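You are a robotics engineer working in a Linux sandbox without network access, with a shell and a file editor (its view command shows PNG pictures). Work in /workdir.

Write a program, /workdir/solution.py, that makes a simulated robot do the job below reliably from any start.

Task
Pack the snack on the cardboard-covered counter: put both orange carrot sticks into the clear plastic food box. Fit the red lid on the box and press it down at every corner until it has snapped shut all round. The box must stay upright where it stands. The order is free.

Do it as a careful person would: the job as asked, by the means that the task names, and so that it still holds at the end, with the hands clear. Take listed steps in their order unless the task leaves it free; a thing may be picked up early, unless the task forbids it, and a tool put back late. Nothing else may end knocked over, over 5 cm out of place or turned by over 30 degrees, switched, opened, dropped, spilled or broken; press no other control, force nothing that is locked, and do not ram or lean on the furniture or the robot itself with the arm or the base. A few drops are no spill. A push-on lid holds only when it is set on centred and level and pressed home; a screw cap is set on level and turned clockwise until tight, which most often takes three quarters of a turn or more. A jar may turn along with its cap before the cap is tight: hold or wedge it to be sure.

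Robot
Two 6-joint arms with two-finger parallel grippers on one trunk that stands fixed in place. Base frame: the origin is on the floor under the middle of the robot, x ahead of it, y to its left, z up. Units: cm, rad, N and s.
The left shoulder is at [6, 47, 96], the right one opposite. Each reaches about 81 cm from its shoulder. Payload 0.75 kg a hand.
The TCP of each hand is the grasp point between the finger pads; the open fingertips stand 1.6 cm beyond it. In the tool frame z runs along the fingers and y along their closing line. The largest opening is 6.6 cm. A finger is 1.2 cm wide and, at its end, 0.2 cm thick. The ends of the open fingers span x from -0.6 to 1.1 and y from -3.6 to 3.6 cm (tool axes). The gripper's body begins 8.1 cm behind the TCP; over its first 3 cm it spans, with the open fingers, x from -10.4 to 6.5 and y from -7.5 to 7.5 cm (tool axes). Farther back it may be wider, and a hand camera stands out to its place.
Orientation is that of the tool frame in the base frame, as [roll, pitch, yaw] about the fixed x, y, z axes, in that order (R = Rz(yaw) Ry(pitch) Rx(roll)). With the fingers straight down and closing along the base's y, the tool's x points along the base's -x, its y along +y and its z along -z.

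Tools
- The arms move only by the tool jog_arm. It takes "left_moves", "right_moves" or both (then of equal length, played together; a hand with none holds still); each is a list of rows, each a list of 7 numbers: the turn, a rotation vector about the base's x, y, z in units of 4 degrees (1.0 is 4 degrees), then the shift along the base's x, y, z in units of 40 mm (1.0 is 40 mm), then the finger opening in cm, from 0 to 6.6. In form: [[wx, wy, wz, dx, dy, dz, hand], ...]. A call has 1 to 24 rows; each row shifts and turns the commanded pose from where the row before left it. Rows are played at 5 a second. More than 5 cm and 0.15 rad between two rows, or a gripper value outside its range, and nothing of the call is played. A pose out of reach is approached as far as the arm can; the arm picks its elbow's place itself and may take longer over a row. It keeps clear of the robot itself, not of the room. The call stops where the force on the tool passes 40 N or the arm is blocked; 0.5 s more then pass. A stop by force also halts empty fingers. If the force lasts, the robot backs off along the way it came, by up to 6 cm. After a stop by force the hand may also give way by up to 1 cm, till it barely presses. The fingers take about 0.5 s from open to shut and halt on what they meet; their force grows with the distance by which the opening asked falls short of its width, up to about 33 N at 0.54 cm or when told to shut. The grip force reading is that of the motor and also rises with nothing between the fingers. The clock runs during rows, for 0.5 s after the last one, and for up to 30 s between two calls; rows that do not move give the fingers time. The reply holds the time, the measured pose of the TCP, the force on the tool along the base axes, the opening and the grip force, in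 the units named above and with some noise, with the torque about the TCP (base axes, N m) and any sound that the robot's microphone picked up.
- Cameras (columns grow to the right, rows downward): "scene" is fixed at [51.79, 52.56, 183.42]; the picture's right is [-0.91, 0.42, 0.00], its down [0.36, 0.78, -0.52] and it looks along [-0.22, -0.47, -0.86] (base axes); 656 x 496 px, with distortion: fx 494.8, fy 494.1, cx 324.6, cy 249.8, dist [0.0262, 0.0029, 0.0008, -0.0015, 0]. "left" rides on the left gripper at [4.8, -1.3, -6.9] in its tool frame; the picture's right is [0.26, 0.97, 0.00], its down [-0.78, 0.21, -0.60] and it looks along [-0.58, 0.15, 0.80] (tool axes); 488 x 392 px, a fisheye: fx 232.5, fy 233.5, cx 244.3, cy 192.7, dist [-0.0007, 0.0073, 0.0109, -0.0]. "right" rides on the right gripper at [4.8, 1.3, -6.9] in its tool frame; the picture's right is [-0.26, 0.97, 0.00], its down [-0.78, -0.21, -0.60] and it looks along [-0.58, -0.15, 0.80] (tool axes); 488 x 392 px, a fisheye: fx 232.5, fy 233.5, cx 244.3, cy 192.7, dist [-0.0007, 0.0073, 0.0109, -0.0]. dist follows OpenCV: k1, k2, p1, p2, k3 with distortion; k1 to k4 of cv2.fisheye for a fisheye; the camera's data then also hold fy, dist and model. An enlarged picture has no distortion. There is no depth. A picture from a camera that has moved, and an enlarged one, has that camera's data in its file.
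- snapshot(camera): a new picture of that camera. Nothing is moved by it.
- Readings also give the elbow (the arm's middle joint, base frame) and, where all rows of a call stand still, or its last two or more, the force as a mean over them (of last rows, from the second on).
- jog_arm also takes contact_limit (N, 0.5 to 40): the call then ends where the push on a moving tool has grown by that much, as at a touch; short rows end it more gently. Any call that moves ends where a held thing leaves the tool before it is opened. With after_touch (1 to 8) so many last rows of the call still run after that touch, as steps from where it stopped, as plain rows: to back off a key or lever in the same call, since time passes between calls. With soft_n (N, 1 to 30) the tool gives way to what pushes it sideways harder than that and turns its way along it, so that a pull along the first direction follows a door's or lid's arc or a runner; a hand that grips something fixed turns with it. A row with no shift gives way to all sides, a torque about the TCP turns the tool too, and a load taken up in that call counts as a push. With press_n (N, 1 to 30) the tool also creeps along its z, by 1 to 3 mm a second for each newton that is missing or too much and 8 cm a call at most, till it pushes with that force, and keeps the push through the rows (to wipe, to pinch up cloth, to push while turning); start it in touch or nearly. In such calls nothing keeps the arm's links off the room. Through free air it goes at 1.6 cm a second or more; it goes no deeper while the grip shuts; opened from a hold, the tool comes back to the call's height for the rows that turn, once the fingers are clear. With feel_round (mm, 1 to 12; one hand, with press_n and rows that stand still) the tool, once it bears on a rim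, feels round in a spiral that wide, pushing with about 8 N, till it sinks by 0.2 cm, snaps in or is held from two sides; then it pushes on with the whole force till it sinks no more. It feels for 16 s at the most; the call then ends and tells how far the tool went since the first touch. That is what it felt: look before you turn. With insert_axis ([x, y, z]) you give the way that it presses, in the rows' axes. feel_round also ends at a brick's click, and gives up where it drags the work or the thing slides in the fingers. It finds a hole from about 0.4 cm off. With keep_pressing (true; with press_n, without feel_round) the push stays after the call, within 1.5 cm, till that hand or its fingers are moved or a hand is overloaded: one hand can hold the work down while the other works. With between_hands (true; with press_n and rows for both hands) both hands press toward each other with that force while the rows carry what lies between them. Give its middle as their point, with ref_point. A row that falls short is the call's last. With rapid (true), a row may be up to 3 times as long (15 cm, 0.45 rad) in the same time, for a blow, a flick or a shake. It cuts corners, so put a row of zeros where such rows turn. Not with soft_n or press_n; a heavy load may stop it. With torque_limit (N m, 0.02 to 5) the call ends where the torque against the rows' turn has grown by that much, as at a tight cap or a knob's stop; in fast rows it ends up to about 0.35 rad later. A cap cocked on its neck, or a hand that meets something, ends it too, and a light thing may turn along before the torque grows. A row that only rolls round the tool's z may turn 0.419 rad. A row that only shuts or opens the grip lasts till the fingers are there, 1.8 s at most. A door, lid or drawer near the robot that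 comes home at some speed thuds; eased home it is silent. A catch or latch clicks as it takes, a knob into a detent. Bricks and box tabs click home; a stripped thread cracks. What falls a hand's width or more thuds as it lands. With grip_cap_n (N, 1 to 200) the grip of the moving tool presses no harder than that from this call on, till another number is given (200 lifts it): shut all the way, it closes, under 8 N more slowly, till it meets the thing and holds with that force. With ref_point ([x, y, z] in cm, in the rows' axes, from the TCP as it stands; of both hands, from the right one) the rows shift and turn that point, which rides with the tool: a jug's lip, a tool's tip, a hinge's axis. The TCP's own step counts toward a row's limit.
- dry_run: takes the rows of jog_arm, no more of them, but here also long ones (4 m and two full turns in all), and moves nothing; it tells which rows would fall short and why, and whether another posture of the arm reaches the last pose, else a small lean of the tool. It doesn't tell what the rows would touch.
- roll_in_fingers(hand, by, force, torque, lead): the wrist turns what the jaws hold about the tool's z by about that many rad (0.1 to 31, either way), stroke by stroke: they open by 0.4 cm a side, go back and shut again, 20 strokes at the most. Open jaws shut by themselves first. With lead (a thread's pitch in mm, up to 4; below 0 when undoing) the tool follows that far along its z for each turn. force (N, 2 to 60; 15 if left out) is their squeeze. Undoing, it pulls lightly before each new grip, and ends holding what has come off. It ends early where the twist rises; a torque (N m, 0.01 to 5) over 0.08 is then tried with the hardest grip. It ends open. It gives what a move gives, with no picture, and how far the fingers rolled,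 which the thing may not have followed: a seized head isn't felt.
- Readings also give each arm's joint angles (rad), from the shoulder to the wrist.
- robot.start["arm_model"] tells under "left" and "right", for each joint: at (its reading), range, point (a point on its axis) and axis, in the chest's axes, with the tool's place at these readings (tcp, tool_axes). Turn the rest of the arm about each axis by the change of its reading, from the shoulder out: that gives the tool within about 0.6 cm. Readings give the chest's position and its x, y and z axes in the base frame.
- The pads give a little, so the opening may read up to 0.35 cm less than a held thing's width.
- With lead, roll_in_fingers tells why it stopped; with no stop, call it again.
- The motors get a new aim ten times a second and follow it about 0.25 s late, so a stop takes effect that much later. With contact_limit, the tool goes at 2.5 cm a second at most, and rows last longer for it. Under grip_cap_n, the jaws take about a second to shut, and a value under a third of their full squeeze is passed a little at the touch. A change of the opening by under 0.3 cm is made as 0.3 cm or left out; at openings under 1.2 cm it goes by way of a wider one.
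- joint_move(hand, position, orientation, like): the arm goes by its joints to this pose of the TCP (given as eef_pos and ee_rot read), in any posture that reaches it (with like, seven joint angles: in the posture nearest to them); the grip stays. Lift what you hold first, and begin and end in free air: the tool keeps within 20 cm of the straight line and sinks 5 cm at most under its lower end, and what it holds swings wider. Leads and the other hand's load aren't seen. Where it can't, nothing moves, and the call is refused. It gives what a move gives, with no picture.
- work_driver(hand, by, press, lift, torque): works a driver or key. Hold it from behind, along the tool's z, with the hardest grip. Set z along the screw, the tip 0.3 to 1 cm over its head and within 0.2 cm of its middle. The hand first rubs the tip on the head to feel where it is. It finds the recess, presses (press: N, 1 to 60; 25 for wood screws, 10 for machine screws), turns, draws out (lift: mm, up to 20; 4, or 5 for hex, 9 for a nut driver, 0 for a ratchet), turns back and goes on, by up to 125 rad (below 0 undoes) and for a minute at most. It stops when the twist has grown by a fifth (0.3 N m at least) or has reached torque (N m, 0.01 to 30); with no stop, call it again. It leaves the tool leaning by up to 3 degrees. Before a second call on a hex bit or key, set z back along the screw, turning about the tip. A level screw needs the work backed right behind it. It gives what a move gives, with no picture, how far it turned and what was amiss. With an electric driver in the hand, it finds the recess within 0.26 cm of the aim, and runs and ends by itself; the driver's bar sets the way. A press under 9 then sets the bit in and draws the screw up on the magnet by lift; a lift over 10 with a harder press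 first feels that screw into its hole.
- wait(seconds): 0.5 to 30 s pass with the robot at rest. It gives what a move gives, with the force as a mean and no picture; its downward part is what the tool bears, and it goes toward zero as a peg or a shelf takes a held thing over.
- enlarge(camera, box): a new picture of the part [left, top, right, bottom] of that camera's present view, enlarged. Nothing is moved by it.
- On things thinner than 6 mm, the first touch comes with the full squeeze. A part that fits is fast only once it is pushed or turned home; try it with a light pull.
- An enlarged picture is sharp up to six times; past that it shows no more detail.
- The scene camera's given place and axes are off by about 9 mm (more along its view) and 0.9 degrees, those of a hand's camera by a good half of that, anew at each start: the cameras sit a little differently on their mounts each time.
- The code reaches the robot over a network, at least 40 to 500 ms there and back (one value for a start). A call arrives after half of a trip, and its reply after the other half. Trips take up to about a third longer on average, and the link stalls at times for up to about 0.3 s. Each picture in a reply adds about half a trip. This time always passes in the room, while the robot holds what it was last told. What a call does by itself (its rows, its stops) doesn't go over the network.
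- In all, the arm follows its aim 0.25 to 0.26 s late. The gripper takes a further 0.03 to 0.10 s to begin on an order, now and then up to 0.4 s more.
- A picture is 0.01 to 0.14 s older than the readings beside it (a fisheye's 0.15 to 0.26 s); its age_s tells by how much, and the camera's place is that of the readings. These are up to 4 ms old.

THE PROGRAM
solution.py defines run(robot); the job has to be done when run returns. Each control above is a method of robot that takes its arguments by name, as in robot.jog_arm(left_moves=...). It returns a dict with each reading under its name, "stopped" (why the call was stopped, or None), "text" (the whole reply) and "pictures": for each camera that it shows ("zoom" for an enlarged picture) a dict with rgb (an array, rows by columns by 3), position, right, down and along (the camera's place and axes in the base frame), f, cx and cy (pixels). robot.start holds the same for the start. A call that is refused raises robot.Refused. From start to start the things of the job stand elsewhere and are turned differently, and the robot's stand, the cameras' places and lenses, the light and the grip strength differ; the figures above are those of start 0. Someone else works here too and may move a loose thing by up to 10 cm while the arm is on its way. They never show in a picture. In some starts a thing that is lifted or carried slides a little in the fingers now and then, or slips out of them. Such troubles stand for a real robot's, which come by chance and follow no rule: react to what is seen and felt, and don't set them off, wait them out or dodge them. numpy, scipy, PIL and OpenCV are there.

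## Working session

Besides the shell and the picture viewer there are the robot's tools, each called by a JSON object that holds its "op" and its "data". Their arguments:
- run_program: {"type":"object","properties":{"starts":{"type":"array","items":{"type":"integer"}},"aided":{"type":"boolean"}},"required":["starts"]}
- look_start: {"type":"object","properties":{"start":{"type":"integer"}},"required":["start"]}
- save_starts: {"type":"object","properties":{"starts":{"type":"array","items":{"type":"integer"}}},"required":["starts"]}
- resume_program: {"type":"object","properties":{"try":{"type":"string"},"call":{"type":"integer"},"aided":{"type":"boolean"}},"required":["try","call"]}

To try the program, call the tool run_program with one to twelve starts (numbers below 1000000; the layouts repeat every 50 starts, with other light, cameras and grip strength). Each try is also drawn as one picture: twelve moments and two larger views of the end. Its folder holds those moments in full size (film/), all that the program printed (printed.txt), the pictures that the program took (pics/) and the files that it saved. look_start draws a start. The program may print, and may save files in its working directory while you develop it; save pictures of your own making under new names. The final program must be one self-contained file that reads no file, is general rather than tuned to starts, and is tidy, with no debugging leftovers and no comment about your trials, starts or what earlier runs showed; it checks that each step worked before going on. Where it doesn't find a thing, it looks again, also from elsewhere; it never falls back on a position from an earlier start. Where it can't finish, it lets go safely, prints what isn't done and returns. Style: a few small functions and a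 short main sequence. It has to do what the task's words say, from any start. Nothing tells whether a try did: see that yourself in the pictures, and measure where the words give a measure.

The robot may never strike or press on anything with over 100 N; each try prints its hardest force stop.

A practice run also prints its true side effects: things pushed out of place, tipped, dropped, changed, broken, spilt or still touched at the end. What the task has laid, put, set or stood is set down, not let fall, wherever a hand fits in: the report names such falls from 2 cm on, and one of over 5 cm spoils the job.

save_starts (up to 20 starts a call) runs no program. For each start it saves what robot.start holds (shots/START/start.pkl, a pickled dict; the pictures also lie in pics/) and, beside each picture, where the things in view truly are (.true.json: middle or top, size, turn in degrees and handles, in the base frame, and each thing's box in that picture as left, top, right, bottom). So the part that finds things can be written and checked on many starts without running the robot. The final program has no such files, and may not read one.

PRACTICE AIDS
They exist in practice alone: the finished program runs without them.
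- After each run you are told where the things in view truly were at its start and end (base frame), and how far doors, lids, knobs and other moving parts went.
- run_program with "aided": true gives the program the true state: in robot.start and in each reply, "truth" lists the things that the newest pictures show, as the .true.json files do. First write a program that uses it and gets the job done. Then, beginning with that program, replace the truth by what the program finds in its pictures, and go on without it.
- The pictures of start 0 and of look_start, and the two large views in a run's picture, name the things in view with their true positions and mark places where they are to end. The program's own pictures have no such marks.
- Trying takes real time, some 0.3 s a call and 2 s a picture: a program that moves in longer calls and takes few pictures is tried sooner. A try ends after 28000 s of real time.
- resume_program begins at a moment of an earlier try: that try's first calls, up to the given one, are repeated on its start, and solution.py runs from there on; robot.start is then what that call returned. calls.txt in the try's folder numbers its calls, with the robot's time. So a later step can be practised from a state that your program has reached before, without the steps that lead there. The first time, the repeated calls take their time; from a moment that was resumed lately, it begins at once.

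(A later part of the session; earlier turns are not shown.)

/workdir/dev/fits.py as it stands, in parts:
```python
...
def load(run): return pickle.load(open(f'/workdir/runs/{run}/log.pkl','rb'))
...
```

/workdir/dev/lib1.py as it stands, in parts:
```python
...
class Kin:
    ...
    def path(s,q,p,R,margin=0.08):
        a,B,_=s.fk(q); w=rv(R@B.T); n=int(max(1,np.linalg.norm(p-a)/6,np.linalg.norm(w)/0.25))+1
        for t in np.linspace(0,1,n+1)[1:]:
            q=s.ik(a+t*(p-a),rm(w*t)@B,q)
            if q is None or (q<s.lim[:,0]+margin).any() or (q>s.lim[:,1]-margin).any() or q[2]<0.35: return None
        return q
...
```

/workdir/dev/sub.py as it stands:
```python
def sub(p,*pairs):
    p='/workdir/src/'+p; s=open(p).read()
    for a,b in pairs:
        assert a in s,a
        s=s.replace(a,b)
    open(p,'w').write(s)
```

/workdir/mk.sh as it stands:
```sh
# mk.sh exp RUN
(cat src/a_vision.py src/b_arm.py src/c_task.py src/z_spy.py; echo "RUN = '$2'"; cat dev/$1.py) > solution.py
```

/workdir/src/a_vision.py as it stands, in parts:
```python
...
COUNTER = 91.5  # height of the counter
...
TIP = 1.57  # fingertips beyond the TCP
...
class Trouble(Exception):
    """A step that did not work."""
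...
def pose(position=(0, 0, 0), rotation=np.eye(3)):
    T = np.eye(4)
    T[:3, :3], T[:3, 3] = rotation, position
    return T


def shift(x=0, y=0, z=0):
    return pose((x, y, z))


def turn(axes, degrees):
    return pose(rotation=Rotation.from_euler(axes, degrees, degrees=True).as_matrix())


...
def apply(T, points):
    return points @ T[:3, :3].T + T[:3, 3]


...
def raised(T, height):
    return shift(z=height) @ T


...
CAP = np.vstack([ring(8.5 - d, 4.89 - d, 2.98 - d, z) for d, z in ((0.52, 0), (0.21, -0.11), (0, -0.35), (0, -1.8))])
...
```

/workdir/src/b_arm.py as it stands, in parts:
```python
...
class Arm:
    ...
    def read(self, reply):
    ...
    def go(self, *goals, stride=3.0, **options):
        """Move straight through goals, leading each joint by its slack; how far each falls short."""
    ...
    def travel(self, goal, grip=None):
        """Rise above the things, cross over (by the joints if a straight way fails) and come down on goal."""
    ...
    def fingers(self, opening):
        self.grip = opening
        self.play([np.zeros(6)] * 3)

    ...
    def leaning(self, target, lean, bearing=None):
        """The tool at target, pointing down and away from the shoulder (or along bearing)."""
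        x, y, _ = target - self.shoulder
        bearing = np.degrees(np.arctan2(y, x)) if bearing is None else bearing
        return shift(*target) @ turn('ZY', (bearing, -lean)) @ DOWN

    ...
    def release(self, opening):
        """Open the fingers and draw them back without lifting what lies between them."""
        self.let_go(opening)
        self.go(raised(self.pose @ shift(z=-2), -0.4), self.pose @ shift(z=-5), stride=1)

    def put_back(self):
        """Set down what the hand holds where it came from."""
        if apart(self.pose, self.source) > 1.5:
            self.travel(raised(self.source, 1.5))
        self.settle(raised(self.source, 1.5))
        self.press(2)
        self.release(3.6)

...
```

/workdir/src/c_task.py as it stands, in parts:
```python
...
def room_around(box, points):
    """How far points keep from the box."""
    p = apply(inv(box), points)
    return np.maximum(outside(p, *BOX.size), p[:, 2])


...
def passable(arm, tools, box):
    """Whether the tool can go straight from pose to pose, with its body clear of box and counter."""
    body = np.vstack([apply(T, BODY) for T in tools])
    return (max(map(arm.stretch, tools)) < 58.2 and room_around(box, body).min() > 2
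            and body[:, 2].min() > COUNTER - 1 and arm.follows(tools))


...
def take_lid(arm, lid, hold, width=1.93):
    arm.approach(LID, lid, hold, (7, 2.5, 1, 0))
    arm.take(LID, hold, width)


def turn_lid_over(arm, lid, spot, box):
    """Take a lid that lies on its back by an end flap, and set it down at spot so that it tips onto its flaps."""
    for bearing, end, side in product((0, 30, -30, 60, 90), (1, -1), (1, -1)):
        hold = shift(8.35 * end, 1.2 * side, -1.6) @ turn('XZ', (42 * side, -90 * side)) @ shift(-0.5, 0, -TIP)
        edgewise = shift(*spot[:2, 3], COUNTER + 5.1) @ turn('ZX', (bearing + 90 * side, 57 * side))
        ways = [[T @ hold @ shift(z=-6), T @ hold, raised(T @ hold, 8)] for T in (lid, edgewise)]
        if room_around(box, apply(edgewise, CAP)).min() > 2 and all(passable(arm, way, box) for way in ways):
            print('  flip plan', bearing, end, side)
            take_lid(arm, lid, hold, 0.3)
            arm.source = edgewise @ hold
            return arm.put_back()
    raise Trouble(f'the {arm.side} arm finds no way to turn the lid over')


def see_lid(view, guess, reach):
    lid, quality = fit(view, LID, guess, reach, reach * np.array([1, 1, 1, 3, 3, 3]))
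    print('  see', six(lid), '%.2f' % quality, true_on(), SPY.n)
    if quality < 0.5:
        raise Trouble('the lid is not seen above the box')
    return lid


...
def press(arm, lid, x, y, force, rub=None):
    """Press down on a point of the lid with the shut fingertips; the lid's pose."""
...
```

{"op": "resume_program", "data": {"try": "037_start102", "call": 33, "aided": true}}

```text
start 102: the program ran to its end; ended at 243 s after 73 calls; force stops 0; side effects: food box/cap on the floor; picture: runs/038_start102/film.png
truly, at the start (base frame, cm): carrot stick middle [47.3, 23.0, 92.0], turned -162.0 degrees; food box middle [47.1, -8.4, 94.5], turned 79.0 degrees; carrot stick middle [32.9, 23.6, 92.0], turned 142.0 degrees; lid middle [36.0, -27.0, 93.3], turned -90.0 degrees; battery pack middle [56.9, 1.0, 94.1], turned -90.0 degrees; outer right hinge screw middle [59.7, 13.6, 94.6], slid to 0.0 (shut 0.0, open 1.2); inner right hinge screw middle [59.7, 18.4, 94.6], slid to 0.0 (shut 0.0, open 1.2); right door hinge middle [61.8, 16.0, 93.8], slid to -0.0 (shut 0.0, open 0.8)
truly, at the end (base frame, cm): carrot stick middle [47.3, 23.0, 92.0], turned -162.0 degrees; food box middle [47.1, -8.4, 94.5], turned 79.0 degrees; carrot stick middle [32.9, 23.6, 92.0], turned 142.0 degrees; countertop sample middle [43.0, -68.5, 94.5], turned -90.0 degrees; countertop sample middle [42.9, -68.6, 92.5], turned -93.0 degrees
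truly, parts that move: outer right hinge screw slides from 0 (shut) to 12 (open) mm: 0 at the start, 0 to 0 on the way, 0 at the end; inner right hinge screw slides from 0 (shut) to 12 (open) mm: 0 at the start, 0 to 0 on the way, 0 at the end; right door hinge slides from 0 (shut) to 8 (open) mm: -0 at the start, -0 to -0 on the way, -0 at the end; cordless driver trigger slides from 0 (shut) to 8 (open) mm: -0 at the start, -0 to -0 on the way, -0 at the end; driver bit turns from 0 (shut) to 360 (open) degrees: -0 at the start, -0 to -0 on the way, -0 at the end; driver direction switch turns from 0 (shut) to 50 (open) degrees: 0 at the start, 0 to 0 on the way, 0 at the end; inner left hinge screw slides from 0 (shut) to 12 (open) mm: 0 at the start, 0 to 0 on the way, 0 at the end; outer left hinge screw slides from 0 (shut) to 12 (open) mm: 0 at the start, 0 to 0 on the way, 0 at the end
! the lid lay on its back 36 158.7
! no lid is found 55 200.0
! no lid is found 72 238.4
```

```bash
cd /workdir; cat runs/038_start102/out.txt | cut -c1-220 | head -50; cat runs/038_start102/calls.txt | sed -n 1,45p; ls runs/038_start102/film
```

```text
find lid [ 42.37 -28.05  88.29   0.     0.    93.95] right 4 86.9
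    sight box [47.72 -8.22 97.06 -7.35 -3.7  82.9 ] m 0.76
    sight box [ 46.88 -12.72  97.42  -2.95  -1.16  81.97] m 0.04
    sight lid [  40.92  -27.46   90.92 -172.65    2.74   92.79] m 0.57
  found [  40.92  -27.46   90.92 -172.65    2.74   92.79] [(42.3, -26.6, 92.3, -90.0, 180)] skew [-2.76  7.75  0.05]
  flip plan 0 1 -1
  close lid [  41.81  -25.84   91.2  -171.63    4.23   93.22] 0.85 [(42.3, -26.6, 92.3, -90.0, 180)]
  close lid [  42.43  -25.7    91.63 -172.26    4.1    93.01] 0.64 [(42.3, -26.6, 92.3, -90.0, 180)]
  close lid [  42.48  -25.71   91.86 -172.46    3.95   93.15] 0.53 [(42.3, -26.6, 92.3, -90.0, 180)]
  gripped 0.45 94.14 [(40.8, -26.4, 92.3, -99.0, 180)]
! the lid lay on its back 36 158.7
   >> 39 166.3 ['heard: thud, thud']
! no lid is found 55 200.0
! no lid is found 72 238.4
1 3.1 s jog_arm
2 6.3 s jog_arm
3 6.7 s snapshot
4 16.8 s jog_arm
5 18.3 s wait
6 18.8 s snapshot
7 27.1 s jog_arm
8 27.6 s snapshot
9 32.1 s jog_arm
10 33.6 s wait
11 34.1 s snapshot
12 38.8 s jog_arm
13 40.2 s wait
14 40.7 s snapshot
15 47.6 s wait
16 48.0 s snapshot
17 48.7 s enlarge
18 54.3 s jog_arm
19 55.7 s jog_arm
20 57.2 s wait
21 57.6 s snapshot
22 59.7 s jog_arm
23 61.2 s wait
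24 61.7 s snapshot
25 63.4 s jog_arm
26 64.8 s wait
27 65.3 s snapshot
28 67.0 s jog_arm
29 68.3 s jog_arm
30 69.7 s jog_arm
31 71.5 s jog_arm
32 73.3 s jog_arm
33 75.6 s jog_arm
34 77.3 s wait
35 81.1 s jog_arm
36 86.9 s jog_arm
37 87.4 s snapshot
38 92.8 s jog_arm
39 94.2 s wait
40 94.7 s snapshot
41 101.4 s jog_arm
42 102.8 s wait
43 103.3 s snapshot
44 110.3 s jog_arm
45 114.1 s jog_arm
00_0s.png
01_27s.png
02_48s.png
03_60s.png
04_77s.png
05_93s.png
06_117s.png
07_142s.png
08_167s.png
09_188s.png
10_216s.png
11_243s.png
```

View /workdir/runs/038_start102/film.png

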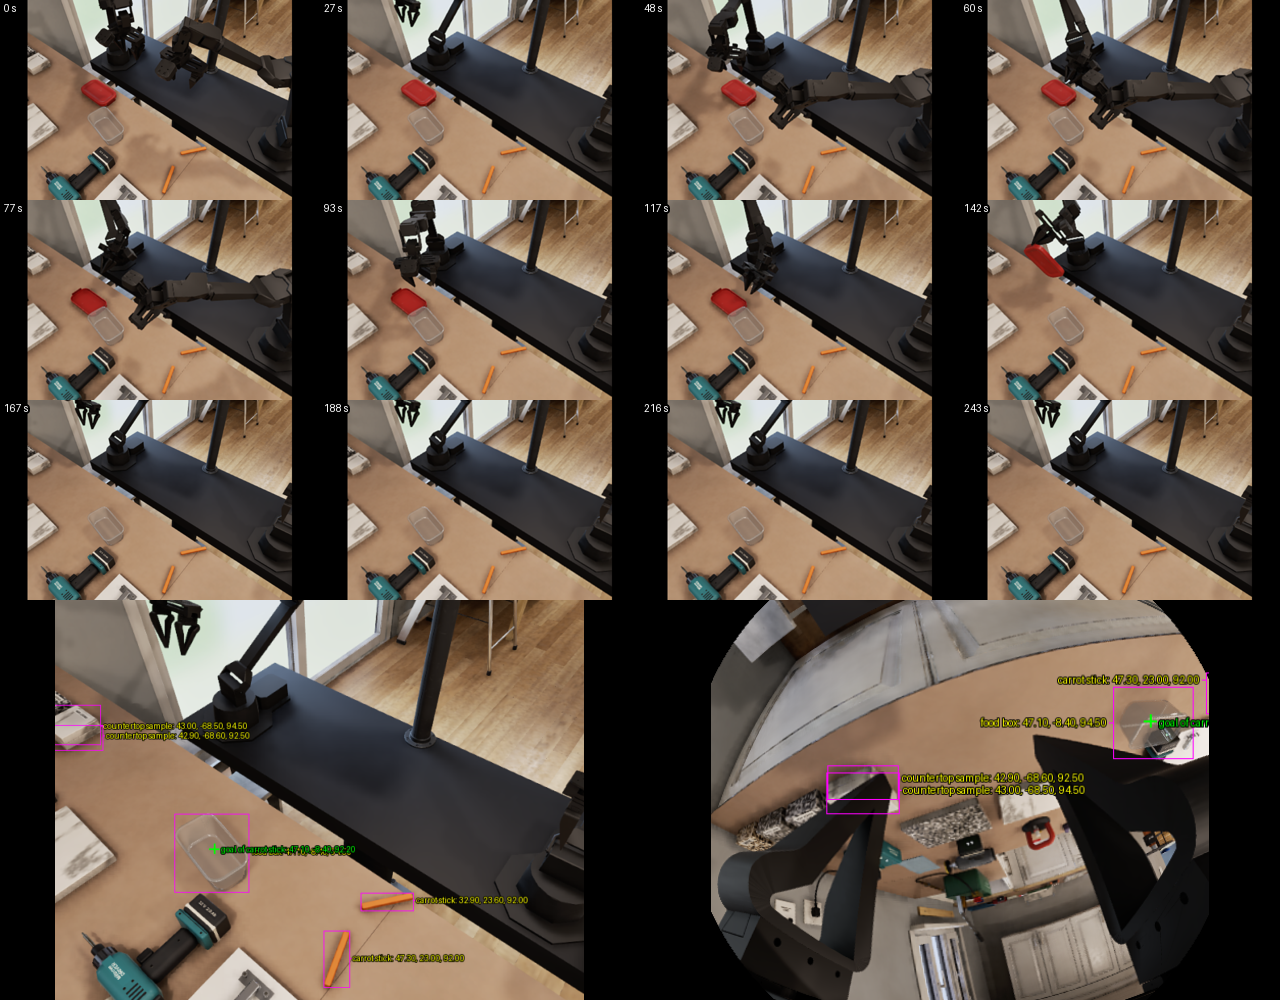

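```bash
cd /workdir; cat dev/calls.py; python3 - <<'E'
import pickle, numpy as np
np.set_printoptions(precision=2, suppress=True, linewidth=200)
L=[e for e in pickle.load(open('runs/038_start102/log.pkl','rb')) if e[0]=='call']
for i,e in enumerate(L[20:42],20):
    r=e[3]
    if 'right_eef_pos' not in r: continue
    k=e[2]; n=len(k.get('right_moves',[]))
    print(i,e[1],n,r['t'],r['right_eef_pos'],r['right_ee_rot'],r['right_opening'],r['right_force'],[(x['centre'],x['yaw'],x['tilt']) for x in r.get('truth',[]) if x['name']=='lid'], r['stopped'])
E
```

```text
from fits import *
L=[e for e in load(sys.argv[1]) if e[0]=='call']; a,b=int(sys.argv[2]),int(sys.argv[3]); sides=sys.argv[4:] or ['left']
for i in range(a,min(b+1,len(L))):
    _,name,k,r=L[i]
    if 'left_eef_pos' not in r: print(i,name); continue
    n=len(k.get('left_moves',k.get('right_moves',[])))
    print(i,name[:3],n,r['t'],*[f"{s[0]} {np.array(r[s+'_eef_pos'])} {np.array(r[s+'_joint angles'])[[0,1,3,4,5,6]]} F{np.array(r[s+'_force']).round()} o{r[s+'_opening']}" for s in sides],[' '.join(map(str,(t['name'][:1],*t['centre'],int(t['yaw']),t['tilt']))) for t in r.get('truth',[]) if t['name'] in ('food box','lid')] if len(sys.argv)<6 else '',r['stopped'] or '')
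20 wait 0 124.5 [39.1, -17.35, 94.57] [3.105, -0.729, 0.061] 3.21 [-8.0, -10.4, 1.0] [([42.3, -26.6, 92.3], -90.0, 180)] None
22 jog_arm 2 126.6 [39.7, -17.26, 94.14] [3.105, -0.742, 0.075] 3.21 [0.0, 3.4, 6.4] [([42.3, -26.6, 92.3], -90.0, 180)] None
23 jog_arm 2 128.0 [39.83, -17.33, 94.06] [3.11, -0.744, 0.063] 3.21 [-4.8, -5.8, 0.7] [([42.3, -26.6, 92.3], -90.0, 180)] None
24 jog_arm 2 129.3 [39.67, -17.42, 93.92] [3.098, -0.735, 0.068] 3.21 [-5.7, -10.2, -0.7] [([42.3, -26.6, 92.3], -90.0, 180)] None
25 jog_arm 2 130.7 [39.84, -17.31, 94.09] [3.094, -0.743, 0.082] 3.21 [-0.2, 2.1, -4.8] [([42.3, -26.6, 92.3], -90.0, 180)] None
26 jog_arm 3 132.5 [39.86, -17.29, 94.14] [3.096, -0.744, 0.082] 0.45 [-0.2, -0.5, -0.8] [([40.8, -26.4, 92.3], -99.0, 180)] None
27 jog_arm 4 134.2 [39.86, -17.3, 97.4] [3.087, -0.737, 0.085] 0.36 [-0.9, -2.7, -10.4] [([41.2, -26.4, 95.3], -96.0, 178)] None
28 jog_arm 4 136.0 [39.97, -17.34, 104.19] [3.087, -0.737, 0.089] 0.36 [0.0, -0.6, -10.3] [([41.4, -26.2, 102.0], -95.0, 178)] None
29 jog_arm 24 142.1 [36.87, -30.17, 119.43] [-1.932, 0.19, -1.828] 0.24 [7.1, 10.4, 6.8] [([36.7, -28.9, 110.3], 132.0, 98)] None
30 jog_arm 19 146.8 [32.57, -35.37, 100.39] [2.379, 1.494, 2.356] 0.24 [2.5, 0.7, 7.7] [([35.8, -28.2, 100.0], 86.0, 61)] None
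31 jog_arm 3 148.4 [32.7, -35.45, 98.81] [1.981, 1.519, 1.986] 0.24 [0.9, 4.0, 8.4] [([35.8, -28.3, 98.6], 87.0, 59)] None
32 jog_arm 2 149.8 [32.72, -35.6, 98.89] [1.981, 1.519, 1.981] 0.24 [1.0, -1.6, -13.7] [([35.8, -28.4, 98.7], 87.0, 59)] None
33 jog_arm 2 151.2 [32.67, -35.5, 98.96] [1.958, 1.517, 1.96] 0.24 [0.3, -5.3, -9.6] [([35.8, -28.3, 98.8], 87.0, 59)] None
34 jog_arm 12 154.6 [32.72, -35.37, 98.51] [1.742, 1.499, 1.742] 0.24 [1.2, -3.3, 7.3] [([35.9, -28.2, 98.6], 87.0, 59)] None
35 jog_arm 3 156.3 [32.79, -35.37, 98.41] [1.773, 1.501, 1.772] 3.63 [0.1, -6.8, 6.9] [([35.8, -28.2, 96.2], 90.0, 63)] None
36 jog_arm 7 158.7 [27.67, -35.86, 99.28] [1.75, 1.503, 1.733] 3.63 [5.4, 10.7, -8.8] [([32.6, -30.3, 96.4], 69.0, 71)] None
37 jog_arm 4 160.5 [23.8, -35.82, 99.86] [1.763, 1.505, 1.752] 3.63 [2.9, -1.7, -12.3] [([29.9, -31.4, 96.4], 58.0, 71)] None
38 jog_arm 4 162.3 [23.73, -35.71, 106.47] [1.644, 1.506, 1.639] 3.63 [3.1, 0.4, -9.5] [] None
39 jog_arm 15 166.3 [20.02, -46.83, 113.85] [3.08, 0.386, 3.108] 6.6 [-6.0, 3.9, -12.9] [] None
41 jog_arm 0 171.3 [20.06, -46.85, 113.96] [3.082, 0.388, 3.11] 6.6 [-3.7, 2.2, -9.1] [] None
```

```bash
cd /workdir; python3 - <<'E'
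import json,glob,numpy as np
rows=[]
for d in sorted(glob.glob('shots/*'),key=lambda s:int(s.split('/')[1])):
    f=glob.glob(d+'/**/*scene*.true.json',recursive=True)
    if not f: continue
    t=json.load(open(f[0])); t=t if isinstance(t,list) else t.get('things',t)
    l=[x for x in t if x['name']=='lid']; b=[x for x in t if x['name']=='food box']
    if not l: continue
    l=l[0]; o=sorted([(round(float(np.hypot(*(np.array(x['centre'][:2])-l['centre'][:2])))),x['name'][:10]) for x in t if x['name'] not in('lid','food box') and x['centre'][2]>91])[:1]
    print(d.split('/')[1],l['centre'][:2],l['yaw'],b[0]['centre'][:2] if b else None,b[0]['yaw'] if b else None,o)
E
```

```text
0 [41.0, -17.0] -90.0 [46.7, 11.0] -11.0 [(35, 'battery pa')]
1 [36.0, -27.0] -90.0 [41.2, -4.4] -169.0 [(35, 'battery pa')]
2 [36.0, -27.0] -90.0 [47.1, -8.4] 79.0 [(35, 'battery pa')]
3 [41.0, -22.0] -90.0 [46.3, -1.7] -55.0 [(35, 'battery pa')]
4 [36.0, -22.0] -90.0 [41.0, 0.3] 151.0 [(35, 'battery pa')]
5 [36.0, -22.0] -90.0 [45.4, -2.3] 67.0 [(35, 'battery pa')]
6 [31.0, -17.0] -90.0 [41.2, 7.4] 105.0 [(35, 'battery pa')]
7 [36.0, -22.0] -90.0 [37.6, -0.3] 92.0 [(35, 'battery pa')]
8 [31.0, -17.0] -90.0 [37.7, 1.9] -136.0 [(35, 'battery pa')]
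9 [36.0, -22.0] -90.0 [37.8, 2.3] 20.0 [(35, 'battery pa')]
10 [36.0, -27.0] -90.0 [40.8, -3.8] -88.0 [(35, 'battery pa')]
11 [36.0, -22.0] -90.0 [40.2, -0.8] 89.0 [(35, 'battery pa')]
12 [31.0, -17.0] -90.0 [35.2, 5.0] 26.0 [(35, 'battery pa')]
13 [41.0, -27.0] -90.0 [47.5, -9.7] -20.0 [(35, 'battery pa')]
14 [31.0, -17.0] -90.0 [35.4, 0.8] -156.0 [(32, 'quartz off')]
15 [31.0, -22.0] -90.0 [42.1, 1.2] 85.0 [(32, 'quartz off')]
16 [31.0, -27.0] -90.0 [33.5, -7.8] -168.0 [(32, 'quartz off')]
17 [31.0, -17.0] -90.0 [41.6, 6.5] 96.0 [(34, 'carrot sti')]
18 [31.0, -22.0] -90.0 [33.5, -3.0] 139.0 [(35, 'battery pa')]
19 [31.0, -17.0] -90.0 [38.7, 1.9] 14.0 [(34, 'carrot sti')]
20 [36.0, -22.0] -90.0 [45.3, 4.3] -123.0 [(35, 'battery pa')]
21 [36.0, -22.0] -90.0 [39.2, 2.8] -27.0 [(35, 'battery pa')]
22 [41.0, -22.0] -90.0 [43.9, -2.2] 45.0 [(34, 'carrot sti')]
23 [31.0, -22.0] -90.0 [36.9, 4.5] -42.0 [(32, 'quartz off')]
24 [31.0, -17.0] -90.0 [33.1, 7.5] -32.0 [(35, 'battery pa')]
25 [41.0, -17.0] -90.0 [43.1, 9.7] -19.0 [(35, 'battery pa')]
26 [36.0, -22.0] -90.0 [44.5, -3.7] -177.0 [(35, 'battery pa')]
27 [36.0, -27.0] -90.0 [48.0, -3.7] -95.0 [(35, 'battery pa')]
28 [31.0, -17.0] -90.0 [37.1, 0.8] -167.0 [(35, 'battery pa')]
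29 [36.0, -27.0] -90.0 [38.4, -3.8] 25.0 [(35, 'battery pa')]
30 [41.0, -22.0] -90.0 [43.0, 0.3] 122.0 [(35, 'battery pa')]
31 [36.0, -17.0] -90.0 [38.6, 2.1] -9.0 [(35, 'battery pa')]
32 [41.0, -22.0] -90.0 [42.9, -1.7] -135.0 [(35, 'battery pa')]
33 [36.0, -22.0] -90.0 [48.0, -2.3] -85.0 [(35, 'battery pa')]
34 [36.0, -22.0] -90.0 [40.7, -0.2] 83.0 [(35, 'battery pa')]
35 [41.0, -17.0] -90.0 [45.2, 9.5] -84.0 [(35, 'battery pa')]
36 [36.0, -22.0] -90.0 [40.8, -2.9] -49.0 [(35, 'battery pa')]
37 [36.0, -22.0] -90.0 [40.6, -1.1] -146.0 [(35, 'battery pa')]
38 [36.0, -22.0] -90.0 [39.6, 0.6] 38.0 [(35, 'battery pa')]
39 [41.0, -22.0] -90.0 [44.9, 3.4] 163.0 [(35, 'battery pa')]
100 [41.0, -17.0] -90.0 [46.7, 11.0] -11.0 [(35, 'battery pa')]
101 [36.0, -27.0] -90.0 [41.2, -4.4] -169.0 [(35, 'battery pa')]
102 [36.0, -27.0] -90.0 [47.1, -8.4] 79.0 [(35, 'battery pa')]
103 [41.0, -22.0] -90.0 [46.3, -1.7] -55.0 [(35, 'battery pa')]
104 [36.0, -22.0] -90.0 [41.0, 0.3] 151.0 [(42, 'carrot sti')]
105 [36.0, -22.0] -90.0 [45.4, -2.3] 67.0 [(35, 'battery pa')]
106 [31.0, -17.0] -90.0 [41.2, 7.4] 105.0 [(35, 'battery pa')]
107 [36.0, -22.0] -90.0 [37.6, -0.3] 92.0 [(35, 'battery pa')]
108 [31.0, -17.0] -90.0 [37.7, 1.9] -136.0 [(35, 'battery pa')]
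109 [36.0, -22.0] -90.0 [37.8, 2.3] 20.0 [(35, 'battery pa')]
110 [36.0, -27.0] -90.0 [40.8, -3.8] -88.0 [(35, 'battery pa')]
111 [36.0, -22.0] -90.0 [40.2, -0.8] 89.0 [(35, 'battery pa')]
112 [31.0, -17.0] -90.0 [35.2, 5.0] 26.0 [(35, 'battery pa')]
113 [41.0, -27.0] -90.0 [47.5, -9.7] -20.0 [(35, 'battery pa')]
114 [31.0, -17.0] -90.0 [35.4, 0.8] -156.0 [(35, 'battery pa')]
115 [31.0, -22.0] -90.0 [42.1, 1.2] 85.0 [(35, 'battery pa')]
116 [31.0, -27.0] -90.0 [33.5, -7.8] -168.0 [(33, 'carrot sti')]
117 [31.0, -17.0] -90.0 [41.6, 6.5] 96.0 [(34, 'carrot sti')]
118 [31.0, -22.0] -90.0 [33.5, -3.0] 139.0 [(35, 'battery pa')]
119 [31.0, -17.0] -90.0 [38.7, 1.9] 14.0 [(34, 'carrot sti')]
120 [36.0, -22.0] -90.0 [45.3, 4.3] -123.0 [(35, 'battery pa')]
121 [36.0, -22.0] -90.0 [39.2, 2.8] -27.0 [(35, 'battery pa')]
122 [41.0, -22.0] -90.0 [43.9, -2.2] 45.0 [(34, 'carrot sti')]
123 [31.0, -22.0] -90.0 [36.9, 4.5] -42.0 [(35, 'battery pa')]
124 [31.0, -17.0] -90.0 [33.1, 7.5] -32.0 [(35, 'battery pa')]
125 [41.0, -17.0] -90.0 [43.1, 9.7] -19.0 [(35, 'battery pa')]
126 [36.0, -22.0] -90.0 [44.5, -3.7] -177.0 [(35, 'battery pa')]
127 [36.0, -27.0] -90.0 [48.0, -3.7] -95.0 [(35, 'battery pa')]
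128 [31.0, -17.0] -90.0 [37.1, 0.8] -167.0 [(35, 'battery pa')]
129 [36.0, -27.0] -90.0 [38.4, -3.8] 25.0 [(35, 'battery pa')]
130 [41.0, -22.0] -90.0 [43.0, 0.3] 122.0 [(35, 'battery pa')]
131 [36.0, -17.0] -90.0 [38.6, 2.1] -9.0 [(35, 'battery pa')]
132 [41.0, -22.0] -90.0 [42.9, -1.7] -135.0 [(35, 'battery pa')]
133 [36.0, -22.0] -90.0 [48.0, -2.3] -85.0 [(35, 'battery pa')]
134 [36.0, -22.0] -90.0 [40.7, -0.2] 83.0 [(35, 'battery pa')]
135 [41.0, -17.0] -90.0 [45.2, 9.5] -84.0 [(35, 'battery pa')]
136 [36.0, -22.0] -90.0 [40.8, -2.9] -49.0 [(35, 'battery pa')]
137 [36.0, -22.0] -90.0 [40.6, -1.1] -146.0 [(35, 'battery pa')]
138 [36.0, -22.0] -90.0 [39.6, 0.6] 38.0 [(35, 'battery pa')]
139 [41.0, -22.0] -90.0 [44.9, 3.4] 163.0 [(35, 'battery pa')]
```

```bash
cd /workdir; python3 - <<'E'
import re
s=open('src/c_task.py').read()
a=s.index('def turn_lid_over'); b=s.index('def see_lid')
s=s[:a]+'''def stand_lid(arm, lid, spot, box):
    """Take a lid that lies on its back by an end flap and stand it on its side behind spot; its middle."""
    for aside, end, side in product((0, 4, 8), (1, -1), (1, -1)):
        hold = shift(8.35 * end, 1.2 * side, -1.6) @ turn('XZ', (42 * side, -90 * side)) @ shift(-0.5, 0, -TIP)
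        middle = np.array([spot[0, 3] + 9, spot[1, 3] + aside * np.sign(spot[1, 3] - box[1, 3]), COUNTER + 5])
        standing = pose(middle) @ turn('ZX', (90 * side, 85 * side))
        ways = [[T @ hold @ shift(z=-6), T @ hold, raised(T @ hold, 8)] for T in (lid, standing)]
        if room_around(box, apply(standing, CAP)).min() > 3 and all(passable(arm, way, box) for way in ways):
            print('  flip plan', aside, end, side)
            take_lid(arm, lid, hold, 0.3)
            arm.source = standing @ hold
            arm.put_back()
            return middle
    raise Trouble(f'the {arm.side} arm finds no way to turn the lid over')


def turn_lid_over(arm, lid, spot, box):
    """Stand the lid on its side, and tip it onto its flaps with the shut fingers."""
    above = arm.leaning(stand_lid(arm, lid, spot, box) + [0, 0, 2.5 + TIP], 0)
    arm.travel(shift(x=4) @ above, 0)
    arm.go(shift(x=-3) @ above, stride=0.7)


'''+s[b:]
open('src/c_task.py','w').write(s)
E
sh mk.sh exp_flip 037_start102; python3 -c "import solution"
```

```text
(no output)
```

{"op": "resume_program", "data": {"try": "037_start102", "call": 33, "aided": true}}

```text
start 102: the program ran to its end; ended at 329 s after 112 calls; force stops 0; side effects: none; picture: runs/039_start102/film.png
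truly, at the start (base frame, cm): carrot stick middle [47.3, 23.0, 92.0], turned -162.0 degrees; food box middle [47.1, -8.4, 94.5], turned 79.0 degrees; carrot stick middle [32.9, 23.6, 92.0], turned 142.0 degrees; lid middle [36.0, -27.0, 93.3], turned -90.0 degrees; battery pack middle [56.9, 1.0, 94.1], turned -90.0 degrees; outer right hinge screw middle [59.7, 13.6, 94.6], slid to 0.0 (shut 0.0, open 1.2); inner right hinge screw middle [59.7, 18.4, 94.6], slid to 0.0 (shut 0.0, open 1.2); right door hinge middle [61.8, 16.0, 93.8], slid to -0.0 (shut 0.0, open 0.8)
truly, at the end (base frame, cm): carrot stick middle [47.3, 23.0, 92.0], turned -162.0 degrees; food box middle [47.1, -8.4, 94.5], turned 79.0 degrees; carrot stick middle [32.9, 23.6, 92.0], turned 142.0 degrees; countertop sample middle [43.0, -68.5, 94.5], turned -90.0 degrees; countertop sample middle [42.9, -68.6, 92.5], turned -93.0 degrees; lid middle [51.1, -31.8, 92.3], turned 88.0 degrees
truly, parts that move: outer right hinge screw slides from 0 (shut) to 12 (open) mm: 0 at the start, 0 to 0 on the way, 0 at the end; inner right hinge screw slides from 0 (shut) to 12 (open) mm: 0 at the start, 0 to 0 on the way, 0 at the end; right door hinge slides from 0 (shut) to 8 (open) mm: -0 at the start, -0 to -0 on the way, -0 at the end; cordless driver trigger slides from 0 (shut) to 8 (open) mm: -0 at the start, -0 to -0 on the way, -0 at the end; driver direction switch turns from 0 (shut) to 50 (open) degrees: 0 at the start, 0 to 0 on the way, 0 at the end; driver bit turns from 0 (shut) to 360 (open) degrees: -0 at the start, -0 to -0 on the way, -0 at the end; left door hinge slides from 0 (shut) to 8 (open) mm: -0 at the start, -0 to -0 on the way, -0 at the end; suction lifter pump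 slides from 0 (shut) to 12 (open) mm: -0 at the start, -0 to -0 on the way, -0 at the end
! the lid lay on its back 34 156.5
! the lid lay on its back 71 239.7
! the lid lay on its back 110 323.9
```

```bash
cd /workdir; cat runs/039_start102/out.txt | cut -c1-180; cat > dev/lidcalls.py <<'E'
import pickle, sys, numpy as np
L=[e for e in pickle.load(open('runs/%s/log.pkl'%sys.argv[1],'rb')) if e[0]=='call']
a,b=int(sys.argv[2]),int(sys.argv[3])
for i,e in enumerate(L[a:b],a):
    r=e[3]
    if 'right_eef_pos' not in r: continue
    k=e[2]; n=len(k.get('right_moves',[]))
    print(i,e[1][:3],n,r['t'],r['right_eef_pos'],r['right_opening'],r['right_force'],[(x['centre'],x['yaw'],x['tilt']) for x in r.get('truth',[]) if x['name']=='lid'], r['stopped'] or '')
E
python3 dev/lidcalls.py 039_start102 24 38; python3 dev/lidcalls.py 039_start102 60 74;python3 dev/lidcalls.py 039_start102 99 112
```

```text
find lid [ 42.38 -27.97  88.33   0.     0.    93.99] right 4 86.8
    sight box [47.54 -8.24 97.55 -2.37  0.17 81.08] m 0.87
    sight box [ 47.25 -12.32  96.71  -7.76  -2.08  82.39] m 0.05
    sight lid [  42.17  -26.6    91.09 -178.28    0.06   92.43] m 0.58
    sight lid [ 39.17 -24.87  96.76 -63.66  10.87  91.6 ] m 0.09
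  found [  42.17  -26.6    91.09 -178.28    0.06   92.43] [(42.3, -26.6, 92.3, -90.0, 180)] skew [0.54 2.32 0.01]
  flip plan 4 1 -1
  close lid [  42.54  -25.47   91.57 -177.51    1.28   92.63] 0.82 [(42.3, -26.6, 92.3, -90.0, 180)]
  close lid [  42.71  -25.54   91.66 -177.53    1.17   92.46] 0.62 [(42.3, -26.6, 92.3, -90.0, 180)]
  close lid [  42.68  -25.6    91.72 -177.75    0.94   92.67] 0.57 [(42.3, -26.6, 92.3, -90.0, 180)]
  gripped 0.48 94.04 [(40.9, -26.5, 92.5, -99.0, 179)]
! the lid lay on its back 34 156.5
find lid [ 51.56 -34.23  87.43   0.     0.    90.62] right 37 161.3
    sight box [46.97 -8.11 97.33  0.07  0.1  81.45] m 0.85
    sight box [ 50.25 -12.15  96.56  -0.07  -0.43 172.32] m 0.29
    sight lid [ 50.49 -31.79  91.13 179.59  -0.76  91.31] m 0.67
    sight lid [  54.03  -32.42   97.57 -165.36    9.75    8.33] m 0.07
  found [ 50.49 -31.79  91.13 179.59  -0.76  91.31] [(50.8, -31.7, 92.3, 89.0, 180)] skew [0.63 2.24 0.01]
  flip plan 4 1 -1
  close lid [  51.05  -30.67   91.58 -177.7     1.62   91.79] 0.71 [(50.8, -31.7, 92.3, 89.0, 180)]
  close lid [  51.25  -30.76   91.69 -177.78    1.6    91.47] 0.58 [(50.8, -31.7, 92.3, 89.0, 180)]
  close lid [  51.21  -30.82   91.75 -177.89    1.29   91.72] 0.54 [(50.8, -31.7, 92.3, 89.0, 180)]
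  gripped 0.48 94.09 [(49.1, -31.6, 92.4, 79.0, 180)]
! the lid lay on its back 71 239.7
find lid [ 51.8  -34.49  87.75   0.     0.    90.14] right 74 244.5
    sight box [47.05 -8.08 97.32  0.1  -0.29 81.42] m 0.92
    sight lid [ 50.66 -32.45  91.09 179.07  -1.19  90.74] m 0.69
  found [ 50.66 -32.45  91.09 179.07  -1.19  90.74] [(50.9, -32.2, 92.3, -92.0, 180)] skew [ 0.33  2.18 -0.  ]
  flip plan 4 1 -1
  close lid [  51.21  -31.23   91.62 -178.06    1.76   91.4 ] 0.71 [(50.9, -32.2, 92.3, -92.0, 180)]
  close lid [  51.4   -31.32   91.71 -178.05    1.84   91.04] 0.53 [(50.9, -32.2, 92.3, -92.0, 180)]
  close lid [  51.39  -31.33   91.76 -178.16    1.61   91.29] 0.48 [(50.9, -32.2, 92.3, -92.0, 180)]
  gripped 0.48 94.06 [(49.1, -32.0, 92.4, -102.0, 179)]
! the lid lay on its back 110 323.9
24 jog 3 130.3 [40.01, -17.31, 94.04] 0.48 [2.5, 6.7, 7.6] [([40.9, -26.5, 92.5], -99.0, 179)] 
25 jog 4 132.0 [39.85, -17.37, 97.42] 0.45 [-0.3, -1.3, -10.1] [([40.7, -26.5, 95.7], -99.0, 180)] 
26 jog 4 133.8 [39.97, -17.32, 103.8] 0.45 [0.5, -1.7, -10.6] [([40.9, -26.3, 102.0], -99.0, 180)] 
27 jog 24 139.7 [43.19, -37.62, 111.89] 0.45 [11.1, 5.8, 5.9] [([43.9, -29.7, 109.1], 95.0, 90)] 
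28 jog 5 141.7 [42.57, -39.67, 101.3] 0.42 [-0.1, 2.2, 6.8] [([44.8, -31.9, 100.4], 85.0, 88)] 
29 jog 2 143.1 [42.53, -39.53, 100.37] 0.42 [0.8, 1.5, 4.7] [([44.6, -31.8, 99.5], 87.0, 86)] 
30 jog 12 146.4 [42.51, -39.55, 99.61] 0.42 [1.0, 1.5, 5.9] [([44.6, -31.8, 98.7], 87.0, 86)] 
31 jog 3 148.2 [42.45, -39.49, 99.53] 3.63 [0.6, 0.1, 3.3] [([44.7, -31.6, 96.4], 89.0, 90)] 
32 jog 7 150.6 [38.56, -39.47, 102.67] 3.63 [13.1, 3.0, 0.6] [([44.7, -31.6, 96.4], 89.0, 90)] 
33 jog 9 153.4 [49.04, -31.23, 100.3] 0.0 [2.8, 0.6, 7.0] [([50.8, -31.7, 92.3], 89.0, 180)] 
34 jog 11 156.5 [42.39, -30.93, 100.33] 0.0 [15.8, 7.3, 3.8] [([50.8, -31.7, 92.3], 89.0, 180)] 
35 jog 4 158.3 [42.37, -30.93, 104.08] 0.0 [-0.4, -0.4, -8.2] [([50.8, -31.7, 92.3], 89.0, 180)] 
36 jog 10 161.3 [19.81, -46.85, 115.26] 6.6 [3.1, 3.0, -4.5] [([50.8, -31.7, 92.3], 89.0, 180)] 
60 jog 4 210.3 [48.42, -22.44, 103.74] 0.45 [0.1, -1.4, -9.1] [([49.2, -31.3, 101.7], 80.0, 179)] 
61 jog 24 216.2 [44.03, -37.03, 114.17] 0.39 [10.7, 7.2, 7.2] [([44.1, -29.5, 109.8], -79.0, 93)] 
62 jog 7 218.7 [42.35, -39.54, 101.74] 0.24 [-0.5, 2.5, 5.1] [([44.7, -31.8, 99.6], -95.0, 92)] 
63 jog 3 220.3 [42.56, -39.42, 100.46] 0.24 [0.4, 2.3, 6.7] [([44.9, -31.7, 98.5], -94.0, 90)] 
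64 jog 2 221.7 [42.56, -39.31, 100.47] 0.24 [8.9, 5.5, 2.8] [([44.8, -31.6, 98.4], -94.0, 90)] 
65 jog 2 223.0 [42.5, -39.51, 100.27] 0.24 [8.8, 5.1, 3.0] [([44.7, -31.8, 98.2], -93.0, 90)] 
66 jog 2 224.4 [42.44, -39.56, 100.16] 0.24 [1.5, -2.4, -7.2] [([44.7, -31.8, 98.2], -94.0, 91)] 
67 jog 12 227.8 [42.63, -39.44, 100.06] 0.24 [2.2, 1.8, 4.3] [([45.0, -31.7, 98.2], -94.0, 89)] 
68 jog 3 229.5 [42.58, -39.36, 99.96] 3.63 [2.6, 3.3, 2.3] [([45.0, -32.1, 96.4], -92.0, 92)] 
69 jog 7 231.9 [38.69, -39.63, 103.11] 3.63 [13.2, 3.6, -0.1] [([44.9, -32.1, 96.4], -92.0, 90)] 
70 jog 16 236.2 [49.2, -31.05, 100.21] 0.0 [2.1, -0.4, 4.8] [([50.9, -32.2, 92.3], -92.0, 180)] 
71 jog 12 239.7 [42.15, -31.02, 100.47] 0.0 [16.5, 6.5, 5.1] [([50.9, -32.2, 92.3], -92.0, 180)] 
72 jog 4 241.5 [42.13, -30.94, 104.16] 0.0 [-1.6, 0.1, -8.9] [([50.9, -32.2, 92.3], -92.0, 180)] 
73 jog 10 244.5 [20.22, -47.31, 115.25] 6.6 [3.0, 3.1, -5.9] [([50.9, -32.2, 92.3], -92.0, 180)] 
99 jog 4 295.7 [48.86, -22.61, 103.65] 0.48 [0.4, -1.9, -9.2] [([49.5, -31.5, 101.9], -101.0, 179)] 
100 jog 24 301.6 [44.15, -37.33, 113.82] 0.48 [12.0, 6.3, 7.4] [([43.7, -29.7, 109.9], 104.0, 92)] 
101 jog 7 304.0 [42.31, -39.7, 101.47] 0.48 [0.6, 0.7, 6.3] [([44.6, -31.9, 100.7], 85.0, 88)] 
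102 jog 3 305.6 [42.53, -39.32, 100.37] 0.48 [-0.1, 2.6, 5.6] [([44.6, -31.5, 99.7], 88.0, 85)] 
103 jog 2 306.9 [42.49, -39.51, 100.24] 0.48 [12.4, 7.2, 0.5] [([44.5, -31.7, 99.6], 88.0, 85)] 
104 jog 2 308.3 [42.44, -39.5, 100.28] 0.45 [0.1, -4.2, -7.0] [([44.5, -31.7, 99.6], 88.0, 85)] 
105 jog 2 309.6 [42.58, -39.45, 100.43] 0.45 [-11.1, -6.9, -3.6] [([44.7, -31.7, 99.8], 87.0, 85)] 
106 jog 12 313.0 [42.95, -39.32, 99.88] 0.45 [1.6, 1.5, 5.4] [([45.1, -31.6, 99.3], 87.0, 84)] 
107 jog 3 314.8 [42.88, -39.25, 99.77] 3.57 [-0.1, -2.7, 3.4] [([45.1, -31.7, 96.4], 88.0, 90)] 
108 jog 7 317.2 [38.92, -39.5, 102.88] 3.57 [12.8, 4.3, 1.2] [([45.1, -31.7, 96.4], 88.0, 90)] 
109 jog 12 320.6 [49.29, -30.83, 100.31] 0.0 [4.2, 0.5, 6.3] [([51.1, -31.8, 92.3], 88.0, 180)] 
110 jog 12 323.9 [42.15, -31.34, 100.29] 0.0 [16.9, 6.8, 4.3] [([51.1, -31.8, 92.3], 88.0, 180)] 
111 jog 4 325.7 [42.07, -31.37, 104.21] 0.0 [0.1, -0.4, -9.7] [([51.1, -31.8, 92.3], 88.0, 180)] 
```

```bash
cd /workdir; cat > /tmp/e.py <<'E'
import sys; sys.path.insert(0,'dev')
from sub import sub
sub('c_task.py',
('''    above = arm.leaning(stand_lid(arm, lid, spot, box) + [0, 0, 2.5 + TIP], 0)
    arm.travel(shift(x=4) @ above, 0)
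    arm.go(shift(x=-3) @ above, stride=0.7)
''','''    behind = arm.leaning(stand_lid(arm, lid, spot, box) + [4, 0, 2.5 + TIP], 0)
    arm.go(raised(arm.pose, 5))
    arm.travel(raised(behind, 7), 0)
    arm.go(behind, shift(x=-6) @ behind, stride=0.7)
'''))
sub('b_arm.py',('''        self.press(2)
        self.release(3.6)''','''        self.press(4)
        self.release(3.6)'''))
E
python3 /tmp/e.py; sh mk.sh exp_flip 037_start102; python3 -c "import solution"
```

```text
(no output)
```

{"op": "resume_program", "data": {"try": "037_start102", "call": 33, "aided": true}}

```text
start 102: the program ran to its end; ended at 309 s after 102 calls; force stops 0; side effects: none; picture: runs/040_start102/film.png
truly, at the start (base frame, cm): carrot stick middle [47.3, 23.0, 92.0], turned -162.0 degrees; food box middle [47.1, -8.4, 94.5], turned 79.0 degrees; carrot stick middle [32.9, 23.6, 92.0], turned 142.0 degrees; lid middle [36.0, -27.0, 93.3], turned -90.0 degrees; battery pack middle [56.9, 1.0, 94.1], turned -90.0 degrees; outer right hinge screw middle [59.7, 13.6, 94.6], slid to 0.0 (shut 0.0, open 1.2); inner right hinge screw middle [59.7, 18.4, 94.6], slid to 0.0 (shut 0.0, open 1.2); right door hinge middle [61.8, 16.0, 93.8], slid to -0.0 (shut 0.0, open 0.8)
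truly, at the end (base frame, cm): carrot stick middle [47.3, 23.0, 92.0], turned -162.0 degrees; food box middle [47.1, -8.4, 94.5], turned 79.0 degrees; carrot stick middle [32.9, 23.6, 92.0], turned 142.0 degrees; countertop sample middle [43.0, -68.5, 94.5], turned -90.0 degrees; countertop sample middle [42.9, -68.6, 92.5], turned -93.0 degrees; lid middle [51.1, -32.4, 92.3], turned -89.0 degrees
truly, parts that move: outer right hinge screw slides from 0 (shut) to 12 (open) mm: 0 at the start, 0 to 0 on the way, 0 at the end; inner right hinge screw slides from 0 (shut) to 12 (open) mm: 0 at the start, 0 to 0 on the way, 0 at the end; right door hinge slides from 0 (shut) to 8 (open) mm: -0 at the start, -0 to -0 on the way, -0 at the end; cordless driver trigger slides from 0 (shut) to 8 (open) mm: -0 at the start, -0 to -0 on the way, -0 at the end; driver direction switch turns from 0 (shut) to 50 (open) degrees: 0 at the start, 0 to 0 on the way, 0 at the end; driver bit turns from 0 (shut) to 360 (open) degrees: -0 at the start, -0 to -0 on the way, -0 at the end; left door hinge slides from 0 (shut) to 8 (open) mm: -0 at the start, -0 to -0 on the way, -0 at the end; suction lifter pump slides from 0 (shut) to 12 (open) mm: -0 at the start, -0 to -0 on the way, -0 at the end
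! the lid lay on its back 37 161.8
! the right arm was stopped: stopped in row 4 (right hand): the held thing left the tool; the commanded pose is now the measured one 63 214.0
! the lid lay on its back 100 303.7
```

```bash
cd /workdir; python3 dev/lidcalls.py 040_start102 22 42; grep -v sight runs/040_start102/out.txt | cut -c1-160 | head -30
```

```text
22 jog 2 126.1 [39.79, -17.23, 94.25] 3.21 [0.3, 3.7, 6.5] [([42.3, -26.6, 92.3], -90.0, 180)] 
23 jog 2 127.5 [39.77, -17.46, 93.98] 3.21 [-1.4, -2.0, 3.2] [([42.3, -26.6, 92.3], -90.0, 180)] 
24 jog 2 128.8 [39.8, -17.28, 94.01] 3.21 [1.4, 2.7, -4.4] [([42.3, -26.6, 92.3], -90.0, 180)] 
25 jog 2 130.2 [39.67, -17.38, 93.99] 3.21 [-5.5, -8.7, -0.5] [([42.3, -26.6, 92.3], -90.0, 180)] 
26 jog 3 131.9 [39.73, -17.37, 94.08] 0.54 [-4.4, -8.4, 0.3] [([40.3, -26.6, 92.5], -102.0, 179)] 
27 jog 4 133.8 [39.73, -17.25, 97.45] 0.54 [-0.1, -1.6, -9.7] [([40.4, -26.3, 95.9], -102.0, 179)] 
28 jog 4 135.6 [39.83, -17.21, 103.83] 0.54 [-0.9, -0.3, -9.6] [([40.5, -26.2, 102.2], -101.0, 179)] 
29 jog 24 141.5 [43.07, -37.84, 111.78] 0.54 [10.9, 6.1, 5.8] [([43.7, -29.8, 109.6], 96.0, 89)] 
30 jog 5 143.5 [42.37, -39.62, 101.25] 0.51 [0.0, 1.0, 6.2] [([44.5, -31.8, 100.8], 87.0, 86)] 
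31 jog 2 144.9 [42.54, -39.48, 100.39] 0.51 [0.9, 3.4, 5.7] [([44.5, -31.7, 100.0], 88.0, 84)] 
32 jog 12 148.3 [42.61, -39.46, 98.89] 0.51 [1.2, 2.4, 4.7] [([44.6, -31.7, 98.5], 88.0, 84)] 
33 jog 3 150.0 [42.6, -39.49, 98.81] 3.63 [0.3, 0.8, 5.0] [([51.0, -30.5, 92.3], 88.0, 180)] 
34 jog 7 152.4 [38.69, -39.35, 101.8] 3.63 [13.2, 3.5, 1.2] [([51.0, -30.5, 92.3], 88.0, 180)] 
35 jog 3 154.0 [38.62, -39.35, 106.71] 3.63 [2.6, -1.2, -9.3] [([51.0, -30.5, 92.3], 88.0, 180)] 
36 jog 9 156.8 [49.26, -31.05, 107.51] 0.0 [-21.8, -7.1, -11.0] [([51.0, -30.5, 92.3], 88.0, 180)] 
37 jog 20 161.8 [43.09, -31.35, 100.28] 0.0 [17.3, 6.8, 3.8] [([51.0, -30.5, 92.3], 88.0, 180)] 
38 jog 4 163.6 [43.24, -31.22, 104.21] 0.0 [-0.8, -0.8, -8.5] [([51.0, -30.5, 92.3], 88.0, 180)] 
39 jog 10 166.6 [19.82, -46.76, 115.17] 6.6 [4.5, 3.1, -1.6] [([51.0, -30.5, 92.3], 88.0, 180)] 
41 jog 12 171.9 [40.58, -12.5, 111.19] 6.6 [-16.1, -15.9, -14.1] [([51.0, -30.5, 92.3], 88.0, 180)] 
find lid [ 42.54 -27.61  88.79   0.     0.    93.69] right 4 86.8
  found [  42.03  -26.7    91.06 -178.47    0.3    92.39] [(42.3, -26.6, 92.3, -90.0, 180)] skew [0.24 2.86 0.01]
  flip plan 4 1 -1
  close lid [  42.48  -25.49   91.52 -176.83    1.59   92.59] 0.82 [(42.3, -26.6, 92.3, -90.0, 180)]
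  close lid [  42.68  -25.55   91.63 -177.14    1.56   92.33] 0.64 [(42.3, -26.6, 92.3, -90.0, 180)]
  close lid [  42.66  -25.6    91.72 -177.34    1.3    92.58] 0.55 [(42.3, -26.6, 92.3, -90.0, 180)]
  gripped 0.54 94.08 [(40.3, -26.6, 92.5, -102.0, 179)]
! the lid lay on its back 37 161.8
find lid [ 51.83 -32.83  87.69   0.     0.    90.07] right 40 166.6
  found [ 50.72 -30.65  91.11 179.01   0.26  90.76] [(51.0, -30.5, 92.3, 88.0, 180)] skew [0.58 2.28 0.03]
  flip plan 4 1 -1
  close lid [  51.27  -29.5    91.56 -177.61    1.62   91.32] 0.75 [(51.0, -30.5, 92.3, 88.0, 180)]
  close lid [  51.48  -29.64   91.71 -177.58    1.45   91.16] 0.57 [(51.0, -30.5, 92.3, 88.0, 180)]
  close lid [  51.45  -29.67   91.77 -177.66    1.25   91.29] 0.51 [(51.0, -30.5, 92.3, 88.0, 180)]
  gripped 0.57 94.04 [(49.1, -30.5, 92.6, 76.0, 178)]
   >> 63 214.0 ['stopped in row 4 (right hand): the held thing left the tool; the commanded pose is now the measured one']
! the right arm was stopped: stopped in row 4 (right hand): the held thing left the tool; the commanded pose is now the measured one 63 214.0
find lid [ 49.97 -31.41  88.94   0.     0.    78.18] right 68 227.1
  found [ 48.83 -30.45  91.04 178.74   0.77  79.2 ] [(49.1, -30.4, 92.3, 77.0, 180)] skew [0.67 2.42 0.03]
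  flip plan 4 -1 -1
  close lid [  48.75  -29.39   91.08 -178.38    1.67   79.87] 0.69 [(49.1, -30.4, 92.3, 77.0, 180)]
  close lid [  48.84  -29.47   91.25 -178.61    1.89   79.9 ] 0.68 [(49.1, -30.4, 92.3, 77.0, 180)]
  close lid [  48.82  -29.49   91.27 -178.47    1.99   79.86] 0.66 [(49.1, -30.4, 92.3, 77.0, 180)]
  gripped 0.45 94.15 [(47.8, -29.7, 92.3, 86.0, 180)]
! the lid lay on its back 100 303.7
```

```bash
cd /workdir; cat > /tmp/e.py <<'E'
import sys; sys.path.insert(0,'dev')
from sub import sub
sub('c_task.py',
('shift(8.35 * end, 1.2 * side, -1.6)','shift(8.35 * end, -0.4 * side, -1.9)'))
E
python3 /tmp/e.py; sh mk.sh exp_flip 037_start102; python3 -c "import solution"
```

```text
(no output)
```

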